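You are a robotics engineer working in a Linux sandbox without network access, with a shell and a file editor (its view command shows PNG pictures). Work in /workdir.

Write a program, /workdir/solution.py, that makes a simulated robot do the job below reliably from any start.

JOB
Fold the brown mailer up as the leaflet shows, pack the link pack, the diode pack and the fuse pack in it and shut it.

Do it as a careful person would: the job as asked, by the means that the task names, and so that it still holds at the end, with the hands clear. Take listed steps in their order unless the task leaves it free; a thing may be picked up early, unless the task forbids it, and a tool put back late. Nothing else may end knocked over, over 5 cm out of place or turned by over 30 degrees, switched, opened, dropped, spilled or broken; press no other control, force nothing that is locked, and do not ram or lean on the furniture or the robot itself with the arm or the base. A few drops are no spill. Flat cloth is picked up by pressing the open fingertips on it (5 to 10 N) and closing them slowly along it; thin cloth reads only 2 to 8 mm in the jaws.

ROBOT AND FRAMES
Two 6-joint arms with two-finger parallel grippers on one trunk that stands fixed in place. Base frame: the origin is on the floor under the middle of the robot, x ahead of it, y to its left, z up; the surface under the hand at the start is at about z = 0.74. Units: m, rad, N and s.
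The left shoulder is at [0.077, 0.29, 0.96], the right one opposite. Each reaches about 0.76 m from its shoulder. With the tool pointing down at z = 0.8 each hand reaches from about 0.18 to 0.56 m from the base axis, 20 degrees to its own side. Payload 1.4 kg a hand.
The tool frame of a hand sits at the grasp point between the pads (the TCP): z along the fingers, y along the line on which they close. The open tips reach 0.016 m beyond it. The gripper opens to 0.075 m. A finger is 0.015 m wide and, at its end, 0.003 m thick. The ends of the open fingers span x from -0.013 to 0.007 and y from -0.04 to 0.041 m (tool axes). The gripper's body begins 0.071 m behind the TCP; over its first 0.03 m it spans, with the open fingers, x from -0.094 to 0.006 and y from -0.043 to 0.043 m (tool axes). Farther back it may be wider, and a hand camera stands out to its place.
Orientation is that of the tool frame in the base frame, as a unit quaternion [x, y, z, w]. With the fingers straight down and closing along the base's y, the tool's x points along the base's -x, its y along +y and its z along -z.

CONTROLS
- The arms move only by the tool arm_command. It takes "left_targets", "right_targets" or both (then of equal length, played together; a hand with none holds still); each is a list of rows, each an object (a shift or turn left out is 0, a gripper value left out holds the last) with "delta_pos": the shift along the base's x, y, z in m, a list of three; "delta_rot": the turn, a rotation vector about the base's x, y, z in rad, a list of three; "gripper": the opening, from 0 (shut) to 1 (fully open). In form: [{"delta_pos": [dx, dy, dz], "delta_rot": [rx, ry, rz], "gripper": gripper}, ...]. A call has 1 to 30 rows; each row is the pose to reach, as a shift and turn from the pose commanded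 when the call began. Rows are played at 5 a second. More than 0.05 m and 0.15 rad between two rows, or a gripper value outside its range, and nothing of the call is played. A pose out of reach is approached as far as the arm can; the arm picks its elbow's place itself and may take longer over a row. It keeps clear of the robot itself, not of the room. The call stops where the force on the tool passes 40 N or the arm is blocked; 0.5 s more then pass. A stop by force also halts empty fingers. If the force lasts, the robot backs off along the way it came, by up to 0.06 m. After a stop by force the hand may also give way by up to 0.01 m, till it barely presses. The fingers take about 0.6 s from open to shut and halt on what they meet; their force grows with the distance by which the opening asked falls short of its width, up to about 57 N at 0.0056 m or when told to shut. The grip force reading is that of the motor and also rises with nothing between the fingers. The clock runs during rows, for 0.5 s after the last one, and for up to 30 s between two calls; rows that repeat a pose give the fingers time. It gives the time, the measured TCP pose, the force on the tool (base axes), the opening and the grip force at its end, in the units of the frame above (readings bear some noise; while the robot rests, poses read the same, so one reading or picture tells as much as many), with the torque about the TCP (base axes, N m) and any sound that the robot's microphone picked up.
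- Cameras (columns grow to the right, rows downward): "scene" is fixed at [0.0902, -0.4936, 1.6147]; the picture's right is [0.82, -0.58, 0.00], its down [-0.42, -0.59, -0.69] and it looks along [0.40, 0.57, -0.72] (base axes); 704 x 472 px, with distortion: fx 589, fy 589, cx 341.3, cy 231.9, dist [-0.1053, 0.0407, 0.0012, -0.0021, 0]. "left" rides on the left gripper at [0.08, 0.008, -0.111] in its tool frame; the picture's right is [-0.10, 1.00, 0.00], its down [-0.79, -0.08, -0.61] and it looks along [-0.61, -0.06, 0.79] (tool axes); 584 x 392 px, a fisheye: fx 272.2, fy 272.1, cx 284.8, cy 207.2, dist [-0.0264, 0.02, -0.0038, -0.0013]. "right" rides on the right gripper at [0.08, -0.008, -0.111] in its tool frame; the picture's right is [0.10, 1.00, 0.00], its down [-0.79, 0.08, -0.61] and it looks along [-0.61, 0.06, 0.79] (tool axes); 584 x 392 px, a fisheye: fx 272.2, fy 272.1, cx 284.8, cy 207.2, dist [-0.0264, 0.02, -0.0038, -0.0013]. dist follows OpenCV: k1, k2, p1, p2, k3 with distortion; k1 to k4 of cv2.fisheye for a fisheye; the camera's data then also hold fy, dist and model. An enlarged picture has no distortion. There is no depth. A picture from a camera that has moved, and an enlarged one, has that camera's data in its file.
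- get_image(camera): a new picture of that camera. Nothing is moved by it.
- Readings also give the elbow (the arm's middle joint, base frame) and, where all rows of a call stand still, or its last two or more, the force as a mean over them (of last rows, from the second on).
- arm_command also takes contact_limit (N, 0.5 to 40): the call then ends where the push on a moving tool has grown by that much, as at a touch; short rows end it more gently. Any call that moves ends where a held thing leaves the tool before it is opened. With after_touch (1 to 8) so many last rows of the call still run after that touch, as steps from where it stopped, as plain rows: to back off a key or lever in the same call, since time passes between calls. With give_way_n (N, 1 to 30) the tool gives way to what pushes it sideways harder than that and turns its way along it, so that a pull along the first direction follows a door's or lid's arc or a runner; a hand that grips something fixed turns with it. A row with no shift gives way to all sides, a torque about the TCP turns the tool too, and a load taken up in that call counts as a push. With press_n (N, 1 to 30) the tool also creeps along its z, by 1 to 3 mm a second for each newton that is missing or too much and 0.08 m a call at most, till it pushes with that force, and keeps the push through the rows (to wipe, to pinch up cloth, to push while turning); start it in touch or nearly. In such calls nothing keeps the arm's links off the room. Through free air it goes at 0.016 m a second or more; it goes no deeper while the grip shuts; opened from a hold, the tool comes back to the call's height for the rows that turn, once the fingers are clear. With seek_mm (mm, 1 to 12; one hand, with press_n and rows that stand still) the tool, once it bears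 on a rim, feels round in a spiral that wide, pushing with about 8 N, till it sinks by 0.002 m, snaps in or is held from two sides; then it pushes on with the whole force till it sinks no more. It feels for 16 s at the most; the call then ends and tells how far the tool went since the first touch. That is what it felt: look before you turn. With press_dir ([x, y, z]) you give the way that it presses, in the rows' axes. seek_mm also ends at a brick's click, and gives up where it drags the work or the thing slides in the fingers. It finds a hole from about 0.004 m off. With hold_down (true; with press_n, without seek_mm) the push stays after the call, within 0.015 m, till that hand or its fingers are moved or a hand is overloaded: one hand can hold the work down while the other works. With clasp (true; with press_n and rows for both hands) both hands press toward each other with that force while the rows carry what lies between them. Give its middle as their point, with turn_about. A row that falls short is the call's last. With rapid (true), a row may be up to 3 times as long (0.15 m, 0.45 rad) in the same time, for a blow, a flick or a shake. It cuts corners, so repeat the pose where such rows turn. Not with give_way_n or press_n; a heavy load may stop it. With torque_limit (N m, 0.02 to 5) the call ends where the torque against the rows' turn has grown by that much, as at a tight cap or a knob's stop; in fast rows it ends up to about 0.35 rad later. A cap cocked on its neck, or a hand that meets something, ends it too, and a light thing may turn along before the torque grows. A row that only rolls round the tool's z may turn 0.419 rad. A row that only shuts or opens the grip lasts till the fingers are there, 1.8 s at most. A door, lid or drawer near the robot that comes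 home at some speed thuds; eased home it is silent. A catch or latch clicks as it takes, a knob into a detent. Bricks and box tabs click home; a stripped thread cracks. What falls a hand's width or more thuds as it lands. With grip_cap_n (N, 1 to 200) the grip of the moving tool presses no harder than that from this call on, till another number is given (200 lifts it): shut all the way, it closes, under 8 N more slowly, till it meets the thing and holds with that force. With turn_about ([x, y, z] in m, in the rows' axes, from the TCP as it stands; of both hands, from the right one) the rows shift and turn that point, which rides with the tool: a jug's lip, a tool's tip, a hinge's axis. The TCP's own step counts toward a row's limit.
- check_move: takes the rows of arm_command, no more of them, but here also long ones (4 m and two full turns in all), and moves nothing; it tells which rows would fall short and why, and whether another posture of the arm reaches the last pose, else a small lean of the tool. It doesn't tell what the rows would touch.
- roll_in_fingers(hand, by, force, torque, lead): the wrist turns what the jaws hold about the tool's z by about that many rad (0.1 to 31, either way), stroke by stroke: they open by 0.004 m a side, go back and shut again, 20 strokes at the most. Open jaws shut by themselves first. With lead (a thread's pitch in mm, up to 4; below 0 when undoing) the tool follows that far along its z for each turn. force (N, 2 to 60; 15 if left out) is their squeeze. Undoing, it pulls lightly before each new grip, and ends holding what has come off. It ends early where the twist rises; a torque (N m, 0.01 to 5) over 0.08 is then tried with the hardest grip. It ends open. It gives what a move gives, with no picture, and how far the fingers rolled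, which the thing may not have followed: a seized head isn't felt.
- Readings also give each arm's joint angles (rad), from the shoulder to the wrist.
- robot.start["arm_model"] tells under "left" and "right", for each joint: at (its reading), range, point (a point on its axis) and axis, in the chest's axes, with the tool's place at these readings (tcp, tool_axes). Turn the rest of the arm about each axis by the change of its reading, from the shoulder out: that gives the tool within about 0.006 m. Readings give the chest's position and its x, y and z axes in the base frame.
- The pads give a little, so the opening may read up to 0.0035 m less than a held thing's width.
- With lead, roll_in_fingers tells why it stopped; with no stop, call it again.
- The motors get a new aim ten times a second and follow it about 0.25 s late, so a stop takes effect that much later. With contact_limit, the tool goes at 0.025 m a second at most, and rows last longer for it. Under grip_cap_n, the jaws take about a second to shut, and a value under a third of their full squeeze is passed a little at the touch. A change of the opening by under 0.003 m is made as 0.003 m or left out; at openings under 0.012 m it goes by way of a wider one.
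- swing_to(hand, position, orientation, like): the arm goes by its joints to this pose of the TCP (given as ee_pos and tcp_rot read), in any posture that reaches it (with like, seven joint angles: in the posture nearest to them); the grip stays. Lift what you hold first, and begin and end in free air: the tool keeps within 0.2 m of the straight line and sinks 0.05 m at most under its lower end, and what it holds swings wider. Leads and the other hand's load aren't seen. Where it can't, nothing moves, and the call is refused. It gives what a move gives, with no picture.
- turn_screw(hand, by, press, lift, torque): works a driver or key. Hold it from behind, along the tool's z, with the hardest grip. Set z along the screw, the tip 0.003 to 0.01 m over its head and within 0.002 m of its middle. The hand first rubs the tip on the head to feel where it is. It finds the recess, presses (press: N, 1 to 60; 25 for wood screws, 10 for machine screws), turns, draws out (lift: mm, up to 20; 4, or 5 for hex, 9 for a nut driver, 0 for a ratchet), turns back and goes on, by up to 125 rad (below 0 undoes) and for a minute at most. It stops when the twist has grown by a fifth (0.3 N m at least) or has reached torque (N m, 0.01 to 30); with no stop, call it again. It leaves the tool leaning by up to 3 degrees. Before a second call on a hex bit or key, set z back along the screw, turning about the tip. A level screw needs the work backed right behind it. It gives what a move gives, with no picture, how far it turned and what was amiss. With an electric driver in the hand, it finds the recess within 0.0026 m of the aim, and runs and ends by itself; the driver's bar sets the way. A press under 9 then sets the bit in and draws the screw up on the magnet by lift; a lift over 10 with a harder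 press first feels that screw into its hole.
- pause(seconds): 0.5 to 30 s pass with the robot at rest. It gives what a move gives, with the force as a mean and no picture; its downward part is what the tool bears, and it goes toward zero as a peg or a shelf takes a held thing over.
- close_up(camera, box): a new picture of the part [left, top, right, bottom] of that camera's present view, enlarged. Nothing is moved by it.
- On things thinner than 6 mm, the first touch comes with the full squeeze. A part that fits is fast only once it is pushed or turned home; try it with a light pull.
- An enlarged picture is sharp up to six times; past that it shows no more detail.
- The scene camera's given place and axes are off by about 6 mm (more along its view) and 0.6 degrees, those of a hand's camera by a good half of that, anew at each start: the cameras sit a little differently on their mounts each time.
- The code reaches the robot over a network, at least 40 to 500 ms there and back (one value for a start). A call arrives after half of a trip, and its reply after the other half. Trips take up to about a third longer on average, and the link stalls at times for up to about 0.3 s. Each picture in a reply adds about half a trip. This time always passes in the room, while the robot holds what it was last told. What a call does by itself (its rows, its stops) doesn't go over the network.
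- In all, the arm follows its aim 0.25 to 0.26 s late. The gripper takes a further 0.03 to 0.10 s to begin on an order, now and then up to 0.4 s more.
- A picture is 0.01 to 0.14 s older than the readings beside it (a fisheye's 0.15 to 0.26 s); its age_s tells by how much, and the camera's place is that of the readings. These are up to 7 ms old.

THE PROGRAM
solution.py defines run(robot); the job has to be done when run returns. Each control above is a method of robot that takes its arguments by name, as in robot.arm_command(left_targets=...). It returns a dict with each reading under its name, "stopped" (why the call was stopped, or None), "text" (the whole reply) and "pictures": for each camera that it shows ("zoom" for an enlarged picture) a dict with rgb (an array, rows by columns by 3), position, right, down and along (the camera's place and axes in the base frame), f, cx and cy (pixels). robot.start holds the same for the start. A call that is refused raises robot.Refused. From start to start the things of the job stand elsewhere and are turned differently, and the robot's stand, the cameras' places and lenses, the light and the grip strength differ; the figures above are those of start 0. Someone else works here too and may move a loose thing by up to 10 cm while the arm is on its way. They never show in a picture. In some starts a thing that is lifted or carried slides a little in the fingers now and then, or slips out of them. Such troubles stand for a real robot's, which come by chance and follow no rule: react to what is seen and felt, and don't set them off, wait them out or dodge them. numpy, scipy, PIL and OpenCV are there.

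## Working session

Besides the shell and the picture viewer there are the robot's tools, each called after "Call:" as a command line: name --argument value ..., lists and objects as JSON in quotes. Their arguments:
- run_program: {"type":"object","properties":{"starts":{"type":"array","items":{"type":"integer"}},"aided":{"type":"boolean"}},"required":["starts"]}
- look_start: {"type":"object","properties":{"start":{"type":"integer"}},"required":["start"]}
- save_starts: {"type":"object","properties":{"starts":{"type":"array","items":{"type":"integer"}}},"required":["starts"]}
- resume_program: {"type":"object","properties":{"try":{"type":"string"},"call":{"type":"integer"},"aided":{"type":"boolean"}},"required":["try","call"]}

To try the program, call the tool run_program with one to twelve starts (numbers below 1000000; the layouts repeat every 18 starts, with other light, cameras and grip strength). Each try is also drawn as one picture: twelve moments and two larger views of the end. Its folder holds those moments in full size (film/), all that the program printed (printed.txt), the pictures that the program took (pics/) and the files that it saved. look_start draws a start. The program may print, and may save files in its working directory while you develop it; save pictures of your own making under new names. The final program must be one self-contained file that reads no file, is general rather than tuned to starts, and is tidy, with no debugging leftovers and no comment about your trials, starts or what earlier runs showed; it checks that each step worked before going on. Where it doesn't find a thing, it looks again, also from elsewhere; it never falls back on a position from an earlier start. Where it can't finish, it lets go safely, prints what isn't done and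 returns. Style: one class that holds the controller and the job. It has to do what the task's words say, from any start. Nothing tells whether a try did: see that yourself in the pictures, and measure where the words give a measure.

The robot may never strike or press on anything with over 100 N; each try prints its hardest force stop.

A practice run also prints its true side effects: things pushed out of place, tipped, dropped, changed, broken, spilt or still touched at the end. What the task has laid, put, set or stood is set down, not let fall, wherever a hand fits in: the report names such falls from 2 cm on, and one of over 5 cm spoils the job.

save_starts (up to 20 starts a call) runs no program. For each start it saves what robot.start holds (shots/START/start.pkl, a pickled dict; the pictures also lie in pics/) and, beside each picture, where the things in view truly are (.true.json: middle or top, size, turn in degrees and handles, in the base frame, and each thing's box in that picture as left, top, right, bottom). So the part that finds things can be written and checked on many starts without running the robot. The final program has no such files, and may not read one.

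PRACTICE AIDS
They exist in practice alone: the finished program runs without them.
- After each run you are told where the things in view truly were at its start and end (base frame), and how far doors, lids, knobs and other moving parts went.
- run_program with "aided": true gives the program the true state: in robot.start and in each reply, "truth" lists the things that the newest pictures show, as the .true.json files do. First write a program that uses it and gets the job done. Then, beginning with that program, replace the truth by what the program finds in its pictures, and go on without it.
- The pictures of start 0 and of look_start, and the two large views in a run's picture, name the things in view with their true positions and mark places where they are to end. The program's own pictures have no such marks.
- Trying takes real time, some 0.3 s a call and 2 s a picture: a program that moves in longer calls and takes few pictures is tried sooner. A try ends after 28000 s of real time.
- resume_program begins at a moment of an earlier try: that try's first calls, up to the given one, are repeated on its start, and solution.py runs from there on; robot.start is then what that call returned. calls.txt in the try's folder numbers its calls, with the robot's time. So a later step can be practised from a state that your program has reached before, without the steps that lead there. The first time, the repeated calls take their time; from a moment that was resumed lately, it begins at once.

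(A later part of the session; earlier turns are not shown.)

```bash
cd /workdir; cat dev/lib.py dev/core.py dev/shape.py
```

```text
import pickle, time
import numpy as np, cv2
from PIL import Image
from scipy.spatial.transform import Rotation as Rot
np.set_printoptions(precision=4, suppress=True, linewidth=200)
D = np.pi / 180
def rv(v): return Rot.from_rotvec(v).as_matrix()
def rx(a): return rv([a * D, 0, 0])
def ry(a): return rv([0, a * D, 0])
def rz(a): return rv([0, 0, a * D])
def log(R): return Rot.from_matrix(R).as_rotvec()
DOWN = np.diag([-1., 1, -1])
def pose(p, R=np.eye(3)):
    T = np.eye(4); T[:3, :3] = R; T[:3, 3] = p; return T
def inv(T): return pose(-T[:3, :3].T @ T[:3, 3], T[:3, :3].T)
def ap(T, P): return np.asarray(P, float) @ T[:3, :3].T + T[:3, 3]
def blend(A, B, s):
    return pose(A[:3, 3] + s * (B[:3, 3] - A[:3, 3]), rv(s * log(B[:3, :3] @ A[:3, :3].T)) @ A[:3, :3])
HANDS = ('left', 'right')
Q0 = np.array([0, 0, np.pi / 2, np.pi / 2, np.pi / 2, 0])
LO = np.array([-2.583, -1.5359, .0349, -1.5359, .0349, -2.0595]); HI = np.array([3.019, 2.0595, 3.0543, 1.5359, 3.1067, 2.0595])
def chain(h):
    s = 1 if h == 'left' else -1
    P = np.array([[.06, 0, -.0409], [.08, 0, 0], [.08, 0, .264], [.325, 0, .324], [.3645, 0, .25], [.325, 0, .2146], [.281, 0, .0837]]) + [0, .3 * s, .96]
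    A = np.array([[0, 0, -s], [0, 1, 0], [0, 1, 0], [0, 1, 0], [s, 0, 0], [0, 0, s]], float)
    return P, A
def rod(a, t):
    K = np.array([[0, -a[2], a[1]], [a[2], 0, -a[0]], [-a[1], a[0], 0]])
    return np.eye(3) + np.sin(t) * K + (1 - np.cos(t)) * K @ K
def fk(h, q, full=False):
    P, A = chain(h); R = DOWN.copy()
    for i in range(6):
        M = rod(A[i], q[i] - Q0[i])
        P[i + 1:] = (P[i + 1:] - P[i]) @ M.T + P[i]; A[i + 1:] = A[i + 1:] @ M.T; R = M @ R
    T = pose(P[6], R)
    return (T, P, A) if full else T
def jac(P, A): return np.vstack([np.cross(A, P[6] - P[:6]).T, A.T])
def ik(h, T, q=None):
    s = 1 if h == 'left' else -1
    w = ap(T, [-.044, 0, -.1663]) - [.06, .3 * s, .96]; az = np.arctan2(w[1], w[0])
    M = rod([0, 0, 1], -az) @ T[:3, :3] @ DOWN; phi = np.arctan2(M[0, 2], M[2, 2])
    r, z = np.hypot(w[0], w[1]) + .074 * np.sin(phi) - .02, w[2] + .074 * np.cos(phi); a, b = .264, np.hypot(.245, .06)
    c = (r * r + z * z - a * a - b * b) / (2 * a * b); e = np.arccos(np.clip(c, -1, 1))
    q2 = np.arctan2(r, z) - np.arctan2(b * np.sin(e), a + b * np.cos(e)); q3 = e + np.arctan2(.06, .245)
    q = np.array([-s * az, q2, q3, phi - q2 - q3 + np.pi, np.pi / 2 - s * np.arcsin(np.clip(M[1, 2], -1, 1)), s * np.arctan2(M[1, 0], M[1, 1])])
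    return np.clip(q, LO, HI), max((LO - q).max(), (q - HI).max(), c - 1)
def campose(p): return pose(p['position'], Rot.from_matrix(np.array([p['right'], p['down'], p['along']]).T).as_matrix())
def project(p, P, C=None):
    C = campose(p) if C is None else C
    X = ap(inv(C), P); x = X[..., :2] / X[..., 2:]
    m = p.get('model'); r2 = (x ** 2).sum(-1, keepdims=True)
    if m == 'fisheye':
        k = p['dist']; rho = np.linalg.norm(X[..., :2], axis=-1, keepdims=True) + 1e-12; t = np.arctan2(rho, X[..., 2:])
        x = X[..., :2] / rho * t * (1 + k[0] * t ** 2 + k[1] * t ** 4 + k[2] * t ** 6 + k[3] * t ** 8)
    elif m == 'radial':
        k1, k2, p1, p2, k3 = p['dist']; a, b = x[..., :1], x[..., 1:]
        x = x * (1 + k1 * r2 + k2 * r2 ** 2 + k3 * r2 ** 3) + np.concatenate([2 * p1 * a * b + p2 * (r2 + 2 * a * a), p1 * (r2 + 2 * b * b) + 2 * p2 * a * b], -1)
    return x * [p['f'], p.get('fy', p['f'])] + [p['cx'], p['cy']]
class Base:
    def __init__(s, robot):
        s.robot = robot; s.r = robot.start; s.T = {}; s.n = 0; s.log = []; s.truth = {}
        s.take(robot.start)
        s.cmd = {h: s.T[h].copy() for h in HANDS}
        s.grip = {h: min(1, s.r[h + '_grip_width'] / .075) for h in HANDS}
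    def take(s, r):
        if 'left_ee_pos' in r:
            s.r = r
            for h in HANDS: s.T[h] = pose(r[h + '_ee_pos'], Rot.from_quat(r[h + '_tcp_rot']).as_matrix())
        for t in r.get('truth', []): s.truth[t['name'].replace('brown mailer ', '')] = t
        s.seen = [t['name'].replace('brown mailer ', '') for t in r.get('truth', [])]
        s.last = r
        return r
    def note(s, tag=''):
        s.log.append(dict(tag=tag, cmd={h: s.cmd[h].copy() for h in HANDS}, read={k: v for k, v in s.r.items() if k not in ('pictures', 'truth', 'text', 'arm_model')}, truth=dict(s.truth), seen=list(s.seen)))
    def save(s): pickle.dump(s.log, open('log.pkl', 'wb'))
    def q(s, h): return np.delete(s.r[h + '_joint angles'], 2)
    def swing(s, h, T):
        q, e = ik(h, T)
        r = s.take(s.robot.swing_to(hand=h, position=T[:3, 3].tolist(), orientation=Rot.from_matrix(T[:3, :3]).as_quat().tolist(), like=np.insert(q, 2, 0).tolist()))
        s.cmd[h] = T.copy(); return r
    def go(s, left=None, right=None, step=.03, turn=.12, hold=0, **kw):
        """keys: list of pose or (pose, grip); both lists the same length"""
        keys = {h: k for h, k in zip(HANDS, (left, right)) if k is not None}
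        keys = {h: (k if isinstance(k, list) else [k]) for h, k in keys.items()}
        keys = {h: [x if isinstance(x, tuple) else (x, None) for x in k] for h, k in keys.items()}
        rows = {h: [] for h in keys}; cur = {h: s.cmd[h] for h in keys}
        for i in range(len(next(iter(keys.values())))):
            n = 1
            for h in keys:
                B = keys[h][i][0]
                n = max(n, int(np.ceil(np.linalg.norm(B[:3, 3] - cur[h][:3, 3]) / step)), int(np.ceil(np.linalg.norm(log(B[:3, :3] @ cur[h][:3, :3].T)) / turn)))
            for h in keys:
                B, g = keys[h][i]
                rows[h] += [(blend(cur[h], B, (j + 1) / n), g) for j in range(n)]; cur[h] = B
        for h in keys: rows[h] += [rows[h][-1]] * hold
        N = len(next(iter(rows.values())))
        for a in range(0, N, 30):
            args = {}
            for h in keys:
                C = s.cmd[h]; L = []
                for T, g in rows[h][a:a + 30]:
                    row = dict(delta_pos=(T[:3, 3] - C[:3, 3]).tolist(), delta_rot=log(T[:3, :3] @ C[:3, :3].T).tolist())
                    if g is not None: row['gripper'] = float(g); s.grip[h] = g
                    L.append(row)
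                args[h + '_targets'] = L
            r = s.take(s.robot.arm_command(**args, **kw))
            for h in keys: s.cmd[h] = rows[h][a:a + 30][-1][0]
            if any('out of reach' in k for k in r): r['stopped'] = 'SHORT ' + str([v for k, v in r.items() if 'out of reach' in k])
            if r['stopped']:
                print('STOPPED', r['stopped'])
                for h in HANDS: s.cmd[h] = s.T[h].copy()
                break
        return r
    def pic(s, cam, name=None, box=None):
        r = s.take(s.robot.close_up(camera=cam, box=[int(b) for b in box]) if box is not None else s.robot.get_image(camera=cam))
        p = r['pictures']['zoom' if box is not None else cam]
        if name:
            Image.fromarray(p['rgb']).save(name + '.png')
            pickle.dump(dict(p, read={k: v for k, v in s.r.items() if k not in ('pictures', 'truth')}, truth=r.get('truth'), cmd=s.cmd), open(name + '.pkl', 'wb'))
        return p
    def zoom(s, P, half, name=None):
        sc = s.scene
        c = project(sc, np.array(P)); w = half * sc['f'] / np.linalg.norm(np.array(P) - sc['position'])
        return s.pic('scene', name, [max(0, c[0] - w * 1.45), max(0, c[1] - w), min(703, c[0] + w * 1.45), min(471, c[1] + w)])
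    def show(s, tag='', hands=HANDS):
        for h in hands:
            E = s.T[h][:3, 3] - s.cmd[h][:3, 3]
            print(f"{tag} t={s.r['t']} {h[0]} p={s.T[h][:3,3]} err={np.round(E*1000,1)} rerr={np.round(log(s.T[h][:3,:3]@s.cmd[h][:3,:3].T)/D,1)} F={s.r[h+'_contact_force']} w={s.r[h+'_grip_width']}")
    def angles(s, tag=''):
        print(tag, {''.join(w[0] for w in n.split()) if ' ' in n else n: t['now'] for n, t in s.truth.items() if 'now' in t and n in s.seen}, [s.truth['brown mailer'][k] for k in ('centre', 'yaw', 'tilt')])
    def boxpose(s):
        m = s.truth['brown mailer']; return pose([m['centre'][0], m['centre'][1], .74], rz(m['yaw'] + 90))
DEAD = np.array([.006, .028, .015, .014, .015, .014]); BIAS = np.array([0, .004, .002, .001, 0, 0])
LASH = np.array([.0033, .0012, 0, .002, .0014, .0008]); FLEX = np.array([0, .0009, .001, .008, .005, 0])
KP = np.array([80., 80, 80, 10, 10, 10])
TIP = np.array([.001, 0, .016])
def grav(T, P, A):
    m = [(1.2, (P[1] + P[2]) / 2, 2), (1.0, (P[2] + P[3]) / 2, 3), (.4, P[3], 3), (.4, P[4], 4), (.35, P[5], 5), (.5, ap(T, [-.044, 0, -.09]), 6)]
    return np.array([sum(-9.81 * w * (A[j, 0] * (c - P[j])[1] - A[j, 1] * (c - P[j])[0]) for w, c, n in m if n > j) for j in range(6)])
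def hand(p, yaw=0, tx=0, ty=0, at=TIP):
    """tool pose with point `at` at p; fingers lean toward +X by tx and toward +Y by ty; camera towards 180+yaw"""
    R = rv(np.array([ty, -tx, 0]) * D) @ rz(yaw) @ DOWN
    return pose(np.array(p, float) - R @ at, R)
class Core(Base):
    def __init__(s, robot, state=None):
        Base.__init__(s, robot)
        s.off = {h: np.zeros(6) for h in HANDS}; s.qc = {h: s.q(h) for h in HANDS}
        s.aim = {h: s.T[h].copy() for h in HANDS}; s.qa = {h: s.q(h) for h in HANDS}; s.sg = {h: np.zeros(6) for h in HANDS}; s.push = {h: np.zeros(3) for h in HANDS}
        s.marks = {}
        if state: s.__dict__.update(state)
        else: s.scene = {k: v for k, v in robot.start['pictures']['scene'].items() if k != 'rgb'}
    def take(s, r):
        if r is not s.robot.start: s.n += 1; open('text.txt', 'a').write(f'=== {s.n} {r.get("stopped")}\n' + r.get('text', '') + '\n')
        return Base.take(s, r)
    def snap(s):
        STATES[s.n] = pickle.dumps({k: v for k, v in s.__dict__.items() if k not in ('robot', 'last', 'log', 'r')} | {'r': {k: v for k, v in s.r.items() if k not in ('pictures', 'truth', 'text', 'arm_model')}})
    def mark(s, name=''): s.snap(); print('MARK', name, s.n)
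    def qtrue(s, h):
        q = s.q(h); return q + s.off[h] + FLEX * grav(*fk(h, q, True)) - LASH * np.tanh((s.qc[h] - q) / .004)
    def true(s, h): return fk(h, s.qtrue(h))
    def tip(s, h, at=TIP): return ap(inv(s.B) @ s.true(h), at)
    def load(s, h):
        q = s.q(h); T, P, A = fk(h, q, True); e = s.qc[h] - q + BIAS
        tau = KP * np.sign(e) * np.maximum(0, np.abs(e) - DEAD); J = np.cross(A, ap(T, TIP) - P[:6])
        w = 1 / (KP * DEAD)
        return s.B[:3, :3].T @ np.linalg.lstsq(J * w[:, None], tau * w, rcond=None)[0]
    def jump(s, h, T):
        T = s.B @ T; q, e = ik(h, T); assert e < 1e-3, ('unreachable', h, q, e)
        s.qc[h] = q - s.off[h] - FLEX * grav(*fk(h, q, True)); s.swing(h, fk(h, s.qc[h]))
        s.qa[h] = s.qtrue(h); s.aim[h] = fk(h, s.qa[h]); s.sg[h] = np.zeros(6); s.push[h] = np.zeros(3)
    def travel(s, left=None, right=None, hold=0, **kw): return s.move(left, right, step=.04, turn=.13, hold=hold, joint=True, **kw)
    def move(s, left=None, right=None, step=.012, turn=.08, hold=1, joint=False, **kw):
        keys = {h: k if isinstance(k, list) else [k] for h, k in zip(HANDS, (left, right)) if k is not None}
        keys = {h: [(tuple(x) + (None, None))[:3] if isinstance(x, tuple) else (x, None, None) for x in k] for h, k in keys.items()}
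        rows = {h: [] for h in keys}; aims = {h: [] for h in keys}; s.twist = getattr(s, 'twist', {h: np.zeros(3) for h in HANDS})
        for i in range(len(next(iter(keys.values())))):
            goal = {h: s.B @ keys[h][i][0] for h in keys}
            n = max(max(int(np.ceil(np.linalg.norm(goal[h][:3, 3] - s.aim[h][:3, 3]) / step)), int(np.ceil(np.linalg.norm(log(goal[h][:3, :3] @ s.aim[h][:3, :3].T)) / turn)), 1) for h in keys)
            n = max([n] + [int(np.ceil(np.linalg.norm(s.B[:3, :3] @ np.array(keys[h][i][2], float)[:3] - s.push[h]) / 4)) for h in keys if keys[h][i][2] is not None])
            for h in keys:
                _, g, f = keys[h][i]; f, m = (s.push[h], s.twist[h]) if f is None else np.r_[f, 0, 0, 0][:6].reshape(2, 3) @ s.B[:3, :3].T
                qa = s.qa[h]; qb, e = ik(h, goal[h]); assert e < 0, ('IK short', h, i, round(e, 4), qb, ap(inv(s.B) @ goal[h], TIP))
                for j in range(n):
                    u = (j + 1) / n
                    T = blend(pose(ap(s.aim[h], TIP), s.aim[h][:3, :3]), pose(ap(goal[h], TIP), goal[h][:3, :3]), u) @ pose(-TIP)
                    q, e = ik(h, T, s.qa[h])
                    if joint or e > 0: q, e = qa + u * (qb - qa), -1
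                    F, P, A = fk(h, q, True)
                    assert e < 0, ('IK short', h, round(e, 4), q, ap(inv(s.B) @ T, TIP))
                    s.sg[h] = np.clip(s.sg[h] + (q - s.qa[h]) / .002, -1, 1); s.qa[h] = q
                    tau = np.cross(A, ap(F, TIP) - P[:6]) @ (s.push[h] + u * (f - s.push[h])) + A @ (s.twist[h] + u * (m - s.twist[h]))
                    qc = np.clip(q - s.off[h] - FLEX * grav(F, P, A) + (DEAD + LASH) * s.sg[h] - BIAS + tau / KP, LO + .01, HI - .01)
                    rows[h].append((fk(h, qc), g)); s.qc[h] = qc; aims[h].append((q, s.grip[h] if g is None else g))
                s.aim[h] = goal[h]; s.push[h] = f; s.twist[h] = m
        if type(s.robot).__name__ == 'Fake': s.robot.watch(s, aims)
        r = s.go(**rows, step=.049, turn=.149, hold=hold, **kw)
        if r['stopped']:
            for h in HANDS: s.qc[h] = s.q(h); s.qa[h] = s.qtrue(h); s.aim[h] = s.true(h); s.push[h] = np.zeros(3); s.twist[h] = np.zeros(3)
        s.snap()
        if r['stopped'] and 'contact_limit' not in kw: s.tell('STOP'); raise SystemExit
        return r
    def tell(s, tag='', hands=HANDS, parts=None):
        s.snap(); out = f"#{s.n} {tag:8s}"
        for h in hands:
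            out += f" {h[0]} tip={np.round(s.tip(h)*1000,1)} e={np.round((s.tip(h)-ap(inv(s.B)@s.aim[h],TIP))*1000,1)} F={np.round(s.load(h),1)} w={s.r[h+'_grip_width']*1000:.1f},{s.r[h+'_finger_force']}"
        m = s.truth.get('brown mailer')
        if m:
            X = inv(s.B) @ s.boxpose()
            out += f" box={np.round(X[:2,3]*1000).astype(int)},{log(X[:3,:3])[2]/D:.0f},t{m['tilt']}"
        out += ' ' + ' '.join(f"{''.join(w[0] for w in n.split()) if ' ' in n else n}={t['now']:.0f}" for n, t in s.truth.items() if 'now' in t and n in s.seen and abs(t['now']) > .5)
        print(' '.join(out.split()).replace('[ ', '['))
    def shot(s, name, p=(0, 0, .03), half=.11): return s.zoom(ap(s.B, p), half, name)
STATES = {}
def run(robot):
    try: main(robot)
    except SystemExit: pass
    finally: pickle.dump(STATES, open('states.pkl', 'wb'))
def stiff(s, h):
    T, P, A = fk(h, s.qa[h], True); J = np.cross(A, ap(T, TIP) - P[:6]) @ s.B[:3, :3]
    return np.linalg.inv(J.T @ (J / KP[:, None]))
def err(s, h): return ap(inv(s.B) @ s.aim[h], TIP) - s.tip(h)
def need(s, h, gain=1.): return s.B[:3, :3].T @ s.push[h] + gain * s.stiff(h) @ s.err(h)
Core.stiff = stiff; Core.err = err; Core.need = need
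def _m(p): return [(x, -y) for x, y in p[::-1]]
def _sym(p): return p + _m(p)
_ear = [(59.5, 100), (119, 100), (117.5, 126), (103, 152.5), (64, 152.5), (59.5, 148)]
_wing = [(123, 92), (223, 92), (204, 147), (168, 147), (145, 131), (130, 115), (124, 100)]
PANELS = {'floor': (None, None, None, _sym([(56.5, 103), (-56.5, 103)])),
          'fw': ('floor', (-56.5, 0), (0, 1), _sym([(-56.5, 100), (-121.5, 100)])),
          'bw': ('floor', (56.5, 0), (0, -1), _sym([(121.8, 100), (56.5, 100)])),
          'lid': ('bw', (121.8, 0), (0, -1), _sym([(230.5, 92), (121.8, 92)])),
          'tuck': ('lid', (230.5, 0), (0, -1), _sym([(288.5, 67.5), (285.8, 77.5), (278.5, 84.8), (268.5, 87.5), (230.5, 87.5)]))}
for _s, _k in ((1, 'l'), (-1, 'r')):
    _f = (lambda p: p) if _s > 0 else _m
    PANELS[_k + 'fe'] = ('fw', (0, 100 * _s), (_s, 0), _f([(-x, y) for x, y in _ear[::-1]]))
    PANELS[_k + 'be'] = ('bw', (0, 100 * _s), (_s, 0), _f(_ear))
    PANELS[_k + 'ow'] = ('floor', (0, 103.2 * _s), (_s, 0), _f([(-57.5, 103.2), (57.5, 103.2), (57.5, 168.3), (-57.5, 168.3)]))
    PANELS[_k + 'wt'] = (_k + 'ow', (0, 168.3 * _s), (_s, 0), _f([(-54, 168.3), (54, 168.3), (54, 175), (-54, 175)]))
    PANELS[_k + 'iw'] = (_k + 'wt', (0, 175 * _s), (_s, 0), _f([(-54, 175), (54, 175), (51, 237.5), (-51, 237.5)]))
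    PANELS[_k + 'lw'] = ('lid', (0, 92 * _s), (_s, 0), _f(_wing))
def frames(ang):
    F = {}
    for n, (par, piv, ax, poly) in PANELS.items():
        if par is None: F[n] = np.eye(4); continue
        c = np.array([piv[0], piv[1], 1.5]) / 1000; R = rod([*ax, 0], ang.get(n, 0) * D)
        F[n] = F[par] @ pose(c - R @ c, R)
    return F
def corners(n, z=1.5): return np.array([(x, y, z) for x, y in PANELS[n][3]]) / 1000
def on(ang, n, x, y, z=1.5): return ap(frames(ang)[n], np.array([x, y, z]) / 1000)
```

```bash
cd /workdir; cat dev/steps.py; cat dev/cal_0.py; cat dev/b.sh dev/r.py
```

```text
Z=np.array([0,0,1.])
def up(T,z): return pose([0,0,z])@T
def back(T,d): return T@pose([0,0,-d])
def face(F,x,y,ang,flip):
    z=np.array([np.cos(ang*D),np.sin(ang*D),0]); yy=np.array([0,0,flip]); R=np.c_[np.cross(yy,z),yy,z]
    return F@pose(np.array([x,y,1.5])/1000-R@TIP,R)
def fix(s):
    s.B=s.boxpose()@s.dB
def pinch(s,h,P,out,rho,width,yaw,tx=0,ty=0,first=None,gap=.01):
    P=np.array(P); axis=np.cross(out,Z); side=-np.sign(hand(P,yaw,tx,ty)[:3,1]@out); edge=P@out+width
    toe=lambda w:np.array([.001,side*(w/2+.001),.016])
    def G(a,w):
        R=rod(axis,a*D); return pose(P-R@P,R)@hand(P,yaw,tx,ty,toe(w))
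    s.move(**{h:(first or [])+[(up(G(4,.075),.05),1)]},step=.035,turn=.13,hold=0)
    s.move(**{h:(up(G(4,.075),.008),1)},hold=0); s.tell('over',[h])
    s.move(**{h:[(G(4,.075),1,[0,0,-2])]*2+[(G(4,.075),1,[0,0,-14])]},step=.004,hold=0); s.tell('press',[h])
    P[:2]=s.tip(h,toe(.075))[:2] if real(s) else P[:2]; w=min(.075,edge+gap-P@out-.001); print(P,w)
    s.move(**{h:[(G(4,w),w/.075)]*2+[(G(-2.5,w),w/.075,[0,0,-22])]},hold=1,grip_cap_n=20); s.tell('set',[h])
    s.move(**{h:(G(-2.5,edge-P@out),0)},hold=4,grip_cap_n=10); s.tell('shut',[h])
    w=s.r[h+'_grip_width']
    s.move(**{h:[(G(a,w),0) for a in np.linspace(0,rho,5)]},turn=.08); s.tell('roll',[h]); s.shot('roll',P,.09)
    s.move(**{h:[(G(rho,.075),1)]*4+[(G(rho,.075),1,[0,0,0]),(up(back(G(rho,.075),.02),.035),1)]},hold=0,step=.02); s.tell('rest',[h])
def hold(s,h,T,first=None,F=15,g=0):
    s.move(**{h:(first or [])+[(up(T,.06),g)]},step=.035,turn=.13,hold=0,grip_cap_n=20)
    s.move(**{h:[(up(T,.008),g),(up(T,.004),g),(T,g,[0,0,-2]),(T,g,[0,0,-F])]},step=.015,hold=0); s.tell('hold',[h])
def lift(s,h,more=()):
    T=inv(s.B)@s.aim[h]
    s.move(**{h:[(T,None,[0,0,0]),up(back(T,.06),.02)]+list(more)},step=.03,turn=.13,hold=0)
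def drag(s,x,y):
    X=inv(s.B)@pose([x,y,.74]); H={h:hand([0,k*.135,.003],0,10,-k*10) for h,k in zip(HANDS,(1,-1))}
    for h in HANDS: s.jump(h,up(H[h],.08))
    s.move(**{h:[(up(H[h],.008),0),(up(H[h],.004),0),(H[h],0,[0,0,-2]),(H[h],0,[0,0,-6])] for h in HANDS},step=.015); s.tell('on')
    f={h:(X@H[h]-H[h])[:3,3] for h in HANDS}; f={h:2.4*f[h]/np.linalg.norm(f[h])-6*Z for h in HANDS}
    s.move(**{h:[(H[h],0,f[h]),(X@H[h],0,f[h]),(X@H[h],0,-6*Z)] for h in HANDS},step=.006); s.tell('dragged')
    s.move(**{h:[(X@H[h],0,0*Z),(up(X@H[h],.1),0)] for h in HANDS},step=.03,hold=0); s.tell('off')
    if type(s.robot).__name__=='Fake': s.truth['brown mailer'].update(centre=[x,y,.741],yaw=-90)
def wing(a,b,g): return face(frames({'bw':a,'lid':b,'rlw':g})['rlw'],170,-112,108,1)
def backwall(s,a0):
    T=wing(a0-2,0,30); d=np.array([.1,1,0])
    s.move(right=[(pose(-.07*d+.03*Z)@T,1),(pose(-.05*d)@T,1)],step=.035,turn=.13,hold=0); s.move(right=(T,1),hold=1); s.tell('round',['right'])
    s.move(right=(T,0),hold=4,grip_cap_n=200); s.tell('grip',['right'])
    hold(s,'left',hand([-.03,.06,.003],-80,15,-20))
    push=lambda a,f,g=3:ry(-a)@[-g,0,f]
    for a,b,g,f in[(70,0,15,1.9),(90,0,5,2.3),(110,0,-3,2.6)]:
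        s.move(right=(wing(a,b,g),0,push(a,f))); s.tell(f'a{a}',['right'])
    lift(s,'left',[hand([-.06,.24,.16],-40,15,-20)])
    for a,b,g,f in[(125,-8,-7,3.2),(137,-17,-10,4),(147,-28,-12,5.5)]:
        s.move(right=(wing(a,b,g),0,push(a,f))); s.tell(f'a{a}',['right'])
    s.move(right=(wing(147,-28,-12),0,s.need('right')),hold=2); s.tell('more',['right'])
    s.move(right=[(wing(120,-20,-8),0,push(120,2)),(wing(87,-10,-3),0,push(87,0,2))]); s.tell('back',['right'])
    T=wing(87,-10,-3); s.move(right=[(T,.5,[0,0,0])]*3+[(back(T,.06),.5)],step=.02); s.tell('free',['right'])
def soft(T,g=None,d=(0,0,1)): return [(pose(np.array(d)*z)@T,g) for z in(.012,.007,.003,0)]
def real(s): return type(s.robot).__name__!='Fake'
def finger(w,sides=(1,-1)):
    z=np.linspace(.016,-.052,35); L=[-.052,-.035,-.01,.016]; x=np.interp(z,L,[-.085,-.05,-.027,-.005]); t=np.interp(z,L,[.026,.018,.007,.003])
    return np.vstack([np.c_[.007+u*(x-.007),k*(w/2+v*t),z] for k in sides for u in(0,.25,.5,.75,1) for v in(0,1)])
def against(T,F,n,w=0,sides=(1,-1)):
    """shift T along the panel's normal till the fingers just touch its outer face"""
    X=ap(inv(F[n])@T,finger(w,sides)); poly=corners(n)[:,:2].astype(np.float32)
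    m=np.array([cv2.pointPolygonTest(poly*1000,(float(p[0]*1000),float(p[1]*1000)),False)>=0 for p in X])
    return pose(-F[n][:3,2]*X[m,2].max())@T
def now(s,n): return s.truth[{'fw':'front wall','bw':'back wall','lid':'lid','tuck':'tuck flap'}.get(n) or {'l':'left ','r':'right '}[n[0]]+{'fe':'front ear','be':'back ear','ow':'outer wall','wt':'wall top','iw':'inner wall','lw':'lid wing'}[n[1:]]]['now']
def backpush(s,a0):
    h='right'; at=np.array([.004,0,.016])
    def P(a,d=0):
        I=lambda *v:np.interp(a,[60,90,120,150],v); F=frames({'bw':a})
        return hand(ap(F['bw'],[.0565+I(.048,.052,.052,.05),I(-.07,-.055,-.03,-.03),-.003-d]),I(0,0,-15,-30),I(-22,-14,-10,-10),I(55,55,45,35),at)
    f=lambda a:ry(-a)@[0,0,1.2+.02*a]
    H=hand([0,.188,.003],-90,0,-36)
    s.travel(right=[(pose([0,-.1,.02])@P(a0,.008),0)],left=(up(H,.06),.7)); hold(s,'left',H,F=30,g=.7)
    s.move(right=P(a0,.012),step=.02,hold=0); s.tell('at',[h])
    s.move(right=[(P(a),0,f(a)*k) for a,k in((a0,0),(75,.5),(90,.8))],step=.007,hold=0); s.tell('p90',[h])
    s.move(right=[(P(a),0,f(a)) for a in(105,120)],step=.007,hold=0); s.tell('p120',[h]); cur=120
    for a in (137,150,150):
        n=ry(-a)@Z; F=n*min(12,(ry(cur-a)@s.need(h))@n+.08*(a-cur))
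        s.move(right=(P(a),0,F),step=.006); s.tell(f'p{a}',[h]); cur=a
    s.take(s.robot.pause(seconds=6)); s.tell('held',[h]); s.shot('over',(0,0,.05),.2)
    s.move(right=[(P(a),0,f(a)*k) for a,k in((135,.6),(120,.4),(100,.1),(75,0))]+[pose([0,-.12,.03])@P(75)],step=.015,hold=0); s.tell('free',[h])
def earpose(h,wall,t):
    k=1 if h=='left' else -1; n=h[0]+wall[0]+'e'; I=lambda *v:np.interp(t,[0,45,100,160],v); F=frames({wall:I(90,90,90,78 if wall=='fw' else 83),n:t})
    p=ap(F[n],[(.0565+.016)*(1 if wall=='bw' else -1),k*.138,0])
    if wall=='fw': T=hand(p,-k*90,I(12,10,3,0),-k*I(28,40,45,38))
    else: T=hand(p,-k*I(0,15,85,90),I(0,12,22,29),-k*I(43,45,40,30))
    return against(T,F,n),F[n][:3,2]
def floorhold(s,h,F=14):
    k=1 if h=='left' else -1; H=ground(hand([-.004,k*.072,.003],0,26,-k*15))
    s.travel(**{h:(up(H,.11),0)}); s.move(**{h:up(H,.05)},step=.03,hold=0)
    s.move(**{h:[(up(H,.009),0),(up(H,.004),0),(H,0,[0,0,-2]),(H,0,[0,0,-F])]},step=.015,hold=0,grip_cap_n=20); s.tell('hold',[h])
def ear(s,h,wall,top=168,first=()):
    P=lambda t:earpose(h,wall,t)[0]; f=lambda t:earpose(h,wall,t)[1]*(.5+.009*t); k=1 if h=='left' else -1
    S=P(-32); S=[up(S,.075),S] if wall=='fw' else [pose([-.02,k*.05,.04])@S,pose([0,k*.04,.01])@S,S]
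    s.travel(**{h:list(first)+[(S[0],0)]}); s.move(**{h:S[1:]},step=.025,hold=0)
    s.move(**{h:[(P(t),0,f(t)) for t in np.linspace(-10,top,10)]},step=.008,turn=.12,hold=10); s.tell('ear',[h])
    s.move(**{h:[(P(t),0,f(t)*u) for t,u in((145,.5),(120,.2),(95,0),(75,0))]+[pose([0,k*.05,.07])@P(75)]},step=.02,turn=.14,hold=0); s.tell('rest',[h])
def across(p,ty,tx,at=TIP):
    R=rx(ty)@ry(-tx)@DOWN; return pose(np.array(p,float)-R@at,R)
def vee(h,phi,psi,r,ty,tx,w=None,X=-.006):
    k=1 if h=='left' else -1; c=h[0]; F=frames({c+'ow':phi,c+'wt':(psi-phi)/2,c+'iw':(psi-phi)/2})
    B=ap(F[c+'iw'],[X,k*(.175+r),0]); w=(.1047-k*B[1])/np.cos(ty*D) if w is None else w
    T=across(B,-k*ty,tx,np.array([.001,-k*w/2,.016])); f=F[c+'iw'][:3,2]*np.clip((psi-phi-20)/40,0,2.5)
    return T,min(1,w/.075),f+[0,-k*(3.5 if phi>=90 else 0)*min(1,(psi-170)/50),0]
def ground(T,w=0,z=.003): return up(T,z-ap(T,finger(w))[:,2].min())
def raise_side(s,h,tx=20):
    k=1 if h=='left' else -1; c=h[0]
    pinch(s,h,[-.01,k*.171,.003],[0,k,0],42,.0665,0,12,0)
    if real(s) and now(s,c+'iw')<10: raise SystemExit
def roll_side(s,h,tx=20):
    k=1 if h=='left' else -1; c=h[0]; X=-.006
    G=lambda y,z,ty=52:ground(across([X,k*y,0],-k*ty,tx*.5),0,z)
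    def P(phi,psi,r,ty,w,f):
        F=frames({c+'ow':phi,c+'wt':(psi-phi)*.4,c+'iw':(psi-phi)*.6})
        T=across(ap(F[c+'iw'],[X,k*(.175+r),0]),-k*ty,tx*np.interp(psi,[40,130],[.5,1]),np.array([.001,-k*w/2,.016]))
        return against(T,F,c+'iw',w,(-k,)),w/.075,F[c+'iw'][:3,2]*f+[0,-k*.5,0]
    s.travel(**{h:[(G(.255,.07,25),0),(G(.258,.03),0)]}); s.move(**{h:soft(G(.25,.004),0)},step=.02,hold=0); s.tell('under',[h])
    s.move(**{h:[(G(.222,.004),0,[0,-k*.8,.5])]+[P(*a) for a in((8,30,.047,52,0,.5),(20,52,.045,48,0,.8),(34,80,.044,40,0,1.1),(48,108,.042,30,.04,1.5))]},step=.01,hold=0); s.tell('108',[h])
    s.move(**{h:[P(*a) for a in((60,135,.042,25,.075,1.8),(68,155,.043,25,.075,2))]},step=.01); s.tell('155',[h]); s.shot('v170',(0,-.05,.04),.14)
    s.move(**{h:[vee(h,90,185,.043,25,tx)]},step=.007); s.tell('185',[h])
    s.move(**{h:[vee(h,*a) for a in((90,205,.043,22,tx),(90,230,.044,15,tx))]},step=.007); s.tell('230',[h])
    s.move(**{h:[vee(h,*a) for a in((90,245,.045,8,tx),(90,255,.045,4,tx))]},step=.008); s.tell('255',[h])
    T=vee(h,90,270,.045,0,tx)[0]; s.move(**{h:(T,0,[0,0,0])},hold=6,grip_cap_n=30); s.tell('squeeze',[h]); print({k:v for k,v in s.last.items() if 'sound' in k or 'hear' in k})
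    s.move(**{h:[(T,.5)]*4+[(up(T,.07),.5)]},step=.025); s.tell('free',[h]); s.shot('side',(0,-.05,.04),.14)
def begin(robot):
    s=Core(robot)
    s.B=s.boxpose()@pose([-.0029,-.0006,0])
    s.off={'left':np.array([-0.0112, -0.0121, 0.0047, 0.0009, -0.0279, -0.0542]),'right':np.array([-0.0047, -0.0032, -0.0054, 0.0194, 0.0073, -0.0238])}
    return s
#!/bin/bash
cat /workdir/dev/lib.py "$@" > /workdir/solution.py; python3 -m py_compile /workdir/solution.py
#!/usr/bin/env python3
"""r.py RUN MARK files... : build a solution.py that resumes from a marked state"""
import sys,pickle,base64,zlib,glob
if sys.argv[2].isdigit(): f=glob.glob(f'/workdir/runs/{sys.argv[1]}*/states.pkl')[0]; raw=pickle.load(open(f,'rb'))[int(sys.argv[2])]
else: f=glob.glob(f'/workdir/runs/{sys.argv[1]}*/state_{sys.argv[2]}.pkl')[0]; raw=open(f,'rb').read()
st=pickle.loads(raw)
src=''.join(open('/workdir/dev/'+x).read() for x in ['lib.py','core.py','shape.py'])
src+=f"import base64,zlib\nSTATE=pickle.loads(zlib.decompress(base64.b64decode({base64.b64encode(zlib.compress(raw))!r})))\ndef begin(robot): return Core(robot,STATE)\n"
src+=''.join(open(x).read() for x in sys.argv[3:])
open('/workdir/solution.py','w').write(src); print('try',f.split('/')[-2],'call',st['n'])
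```

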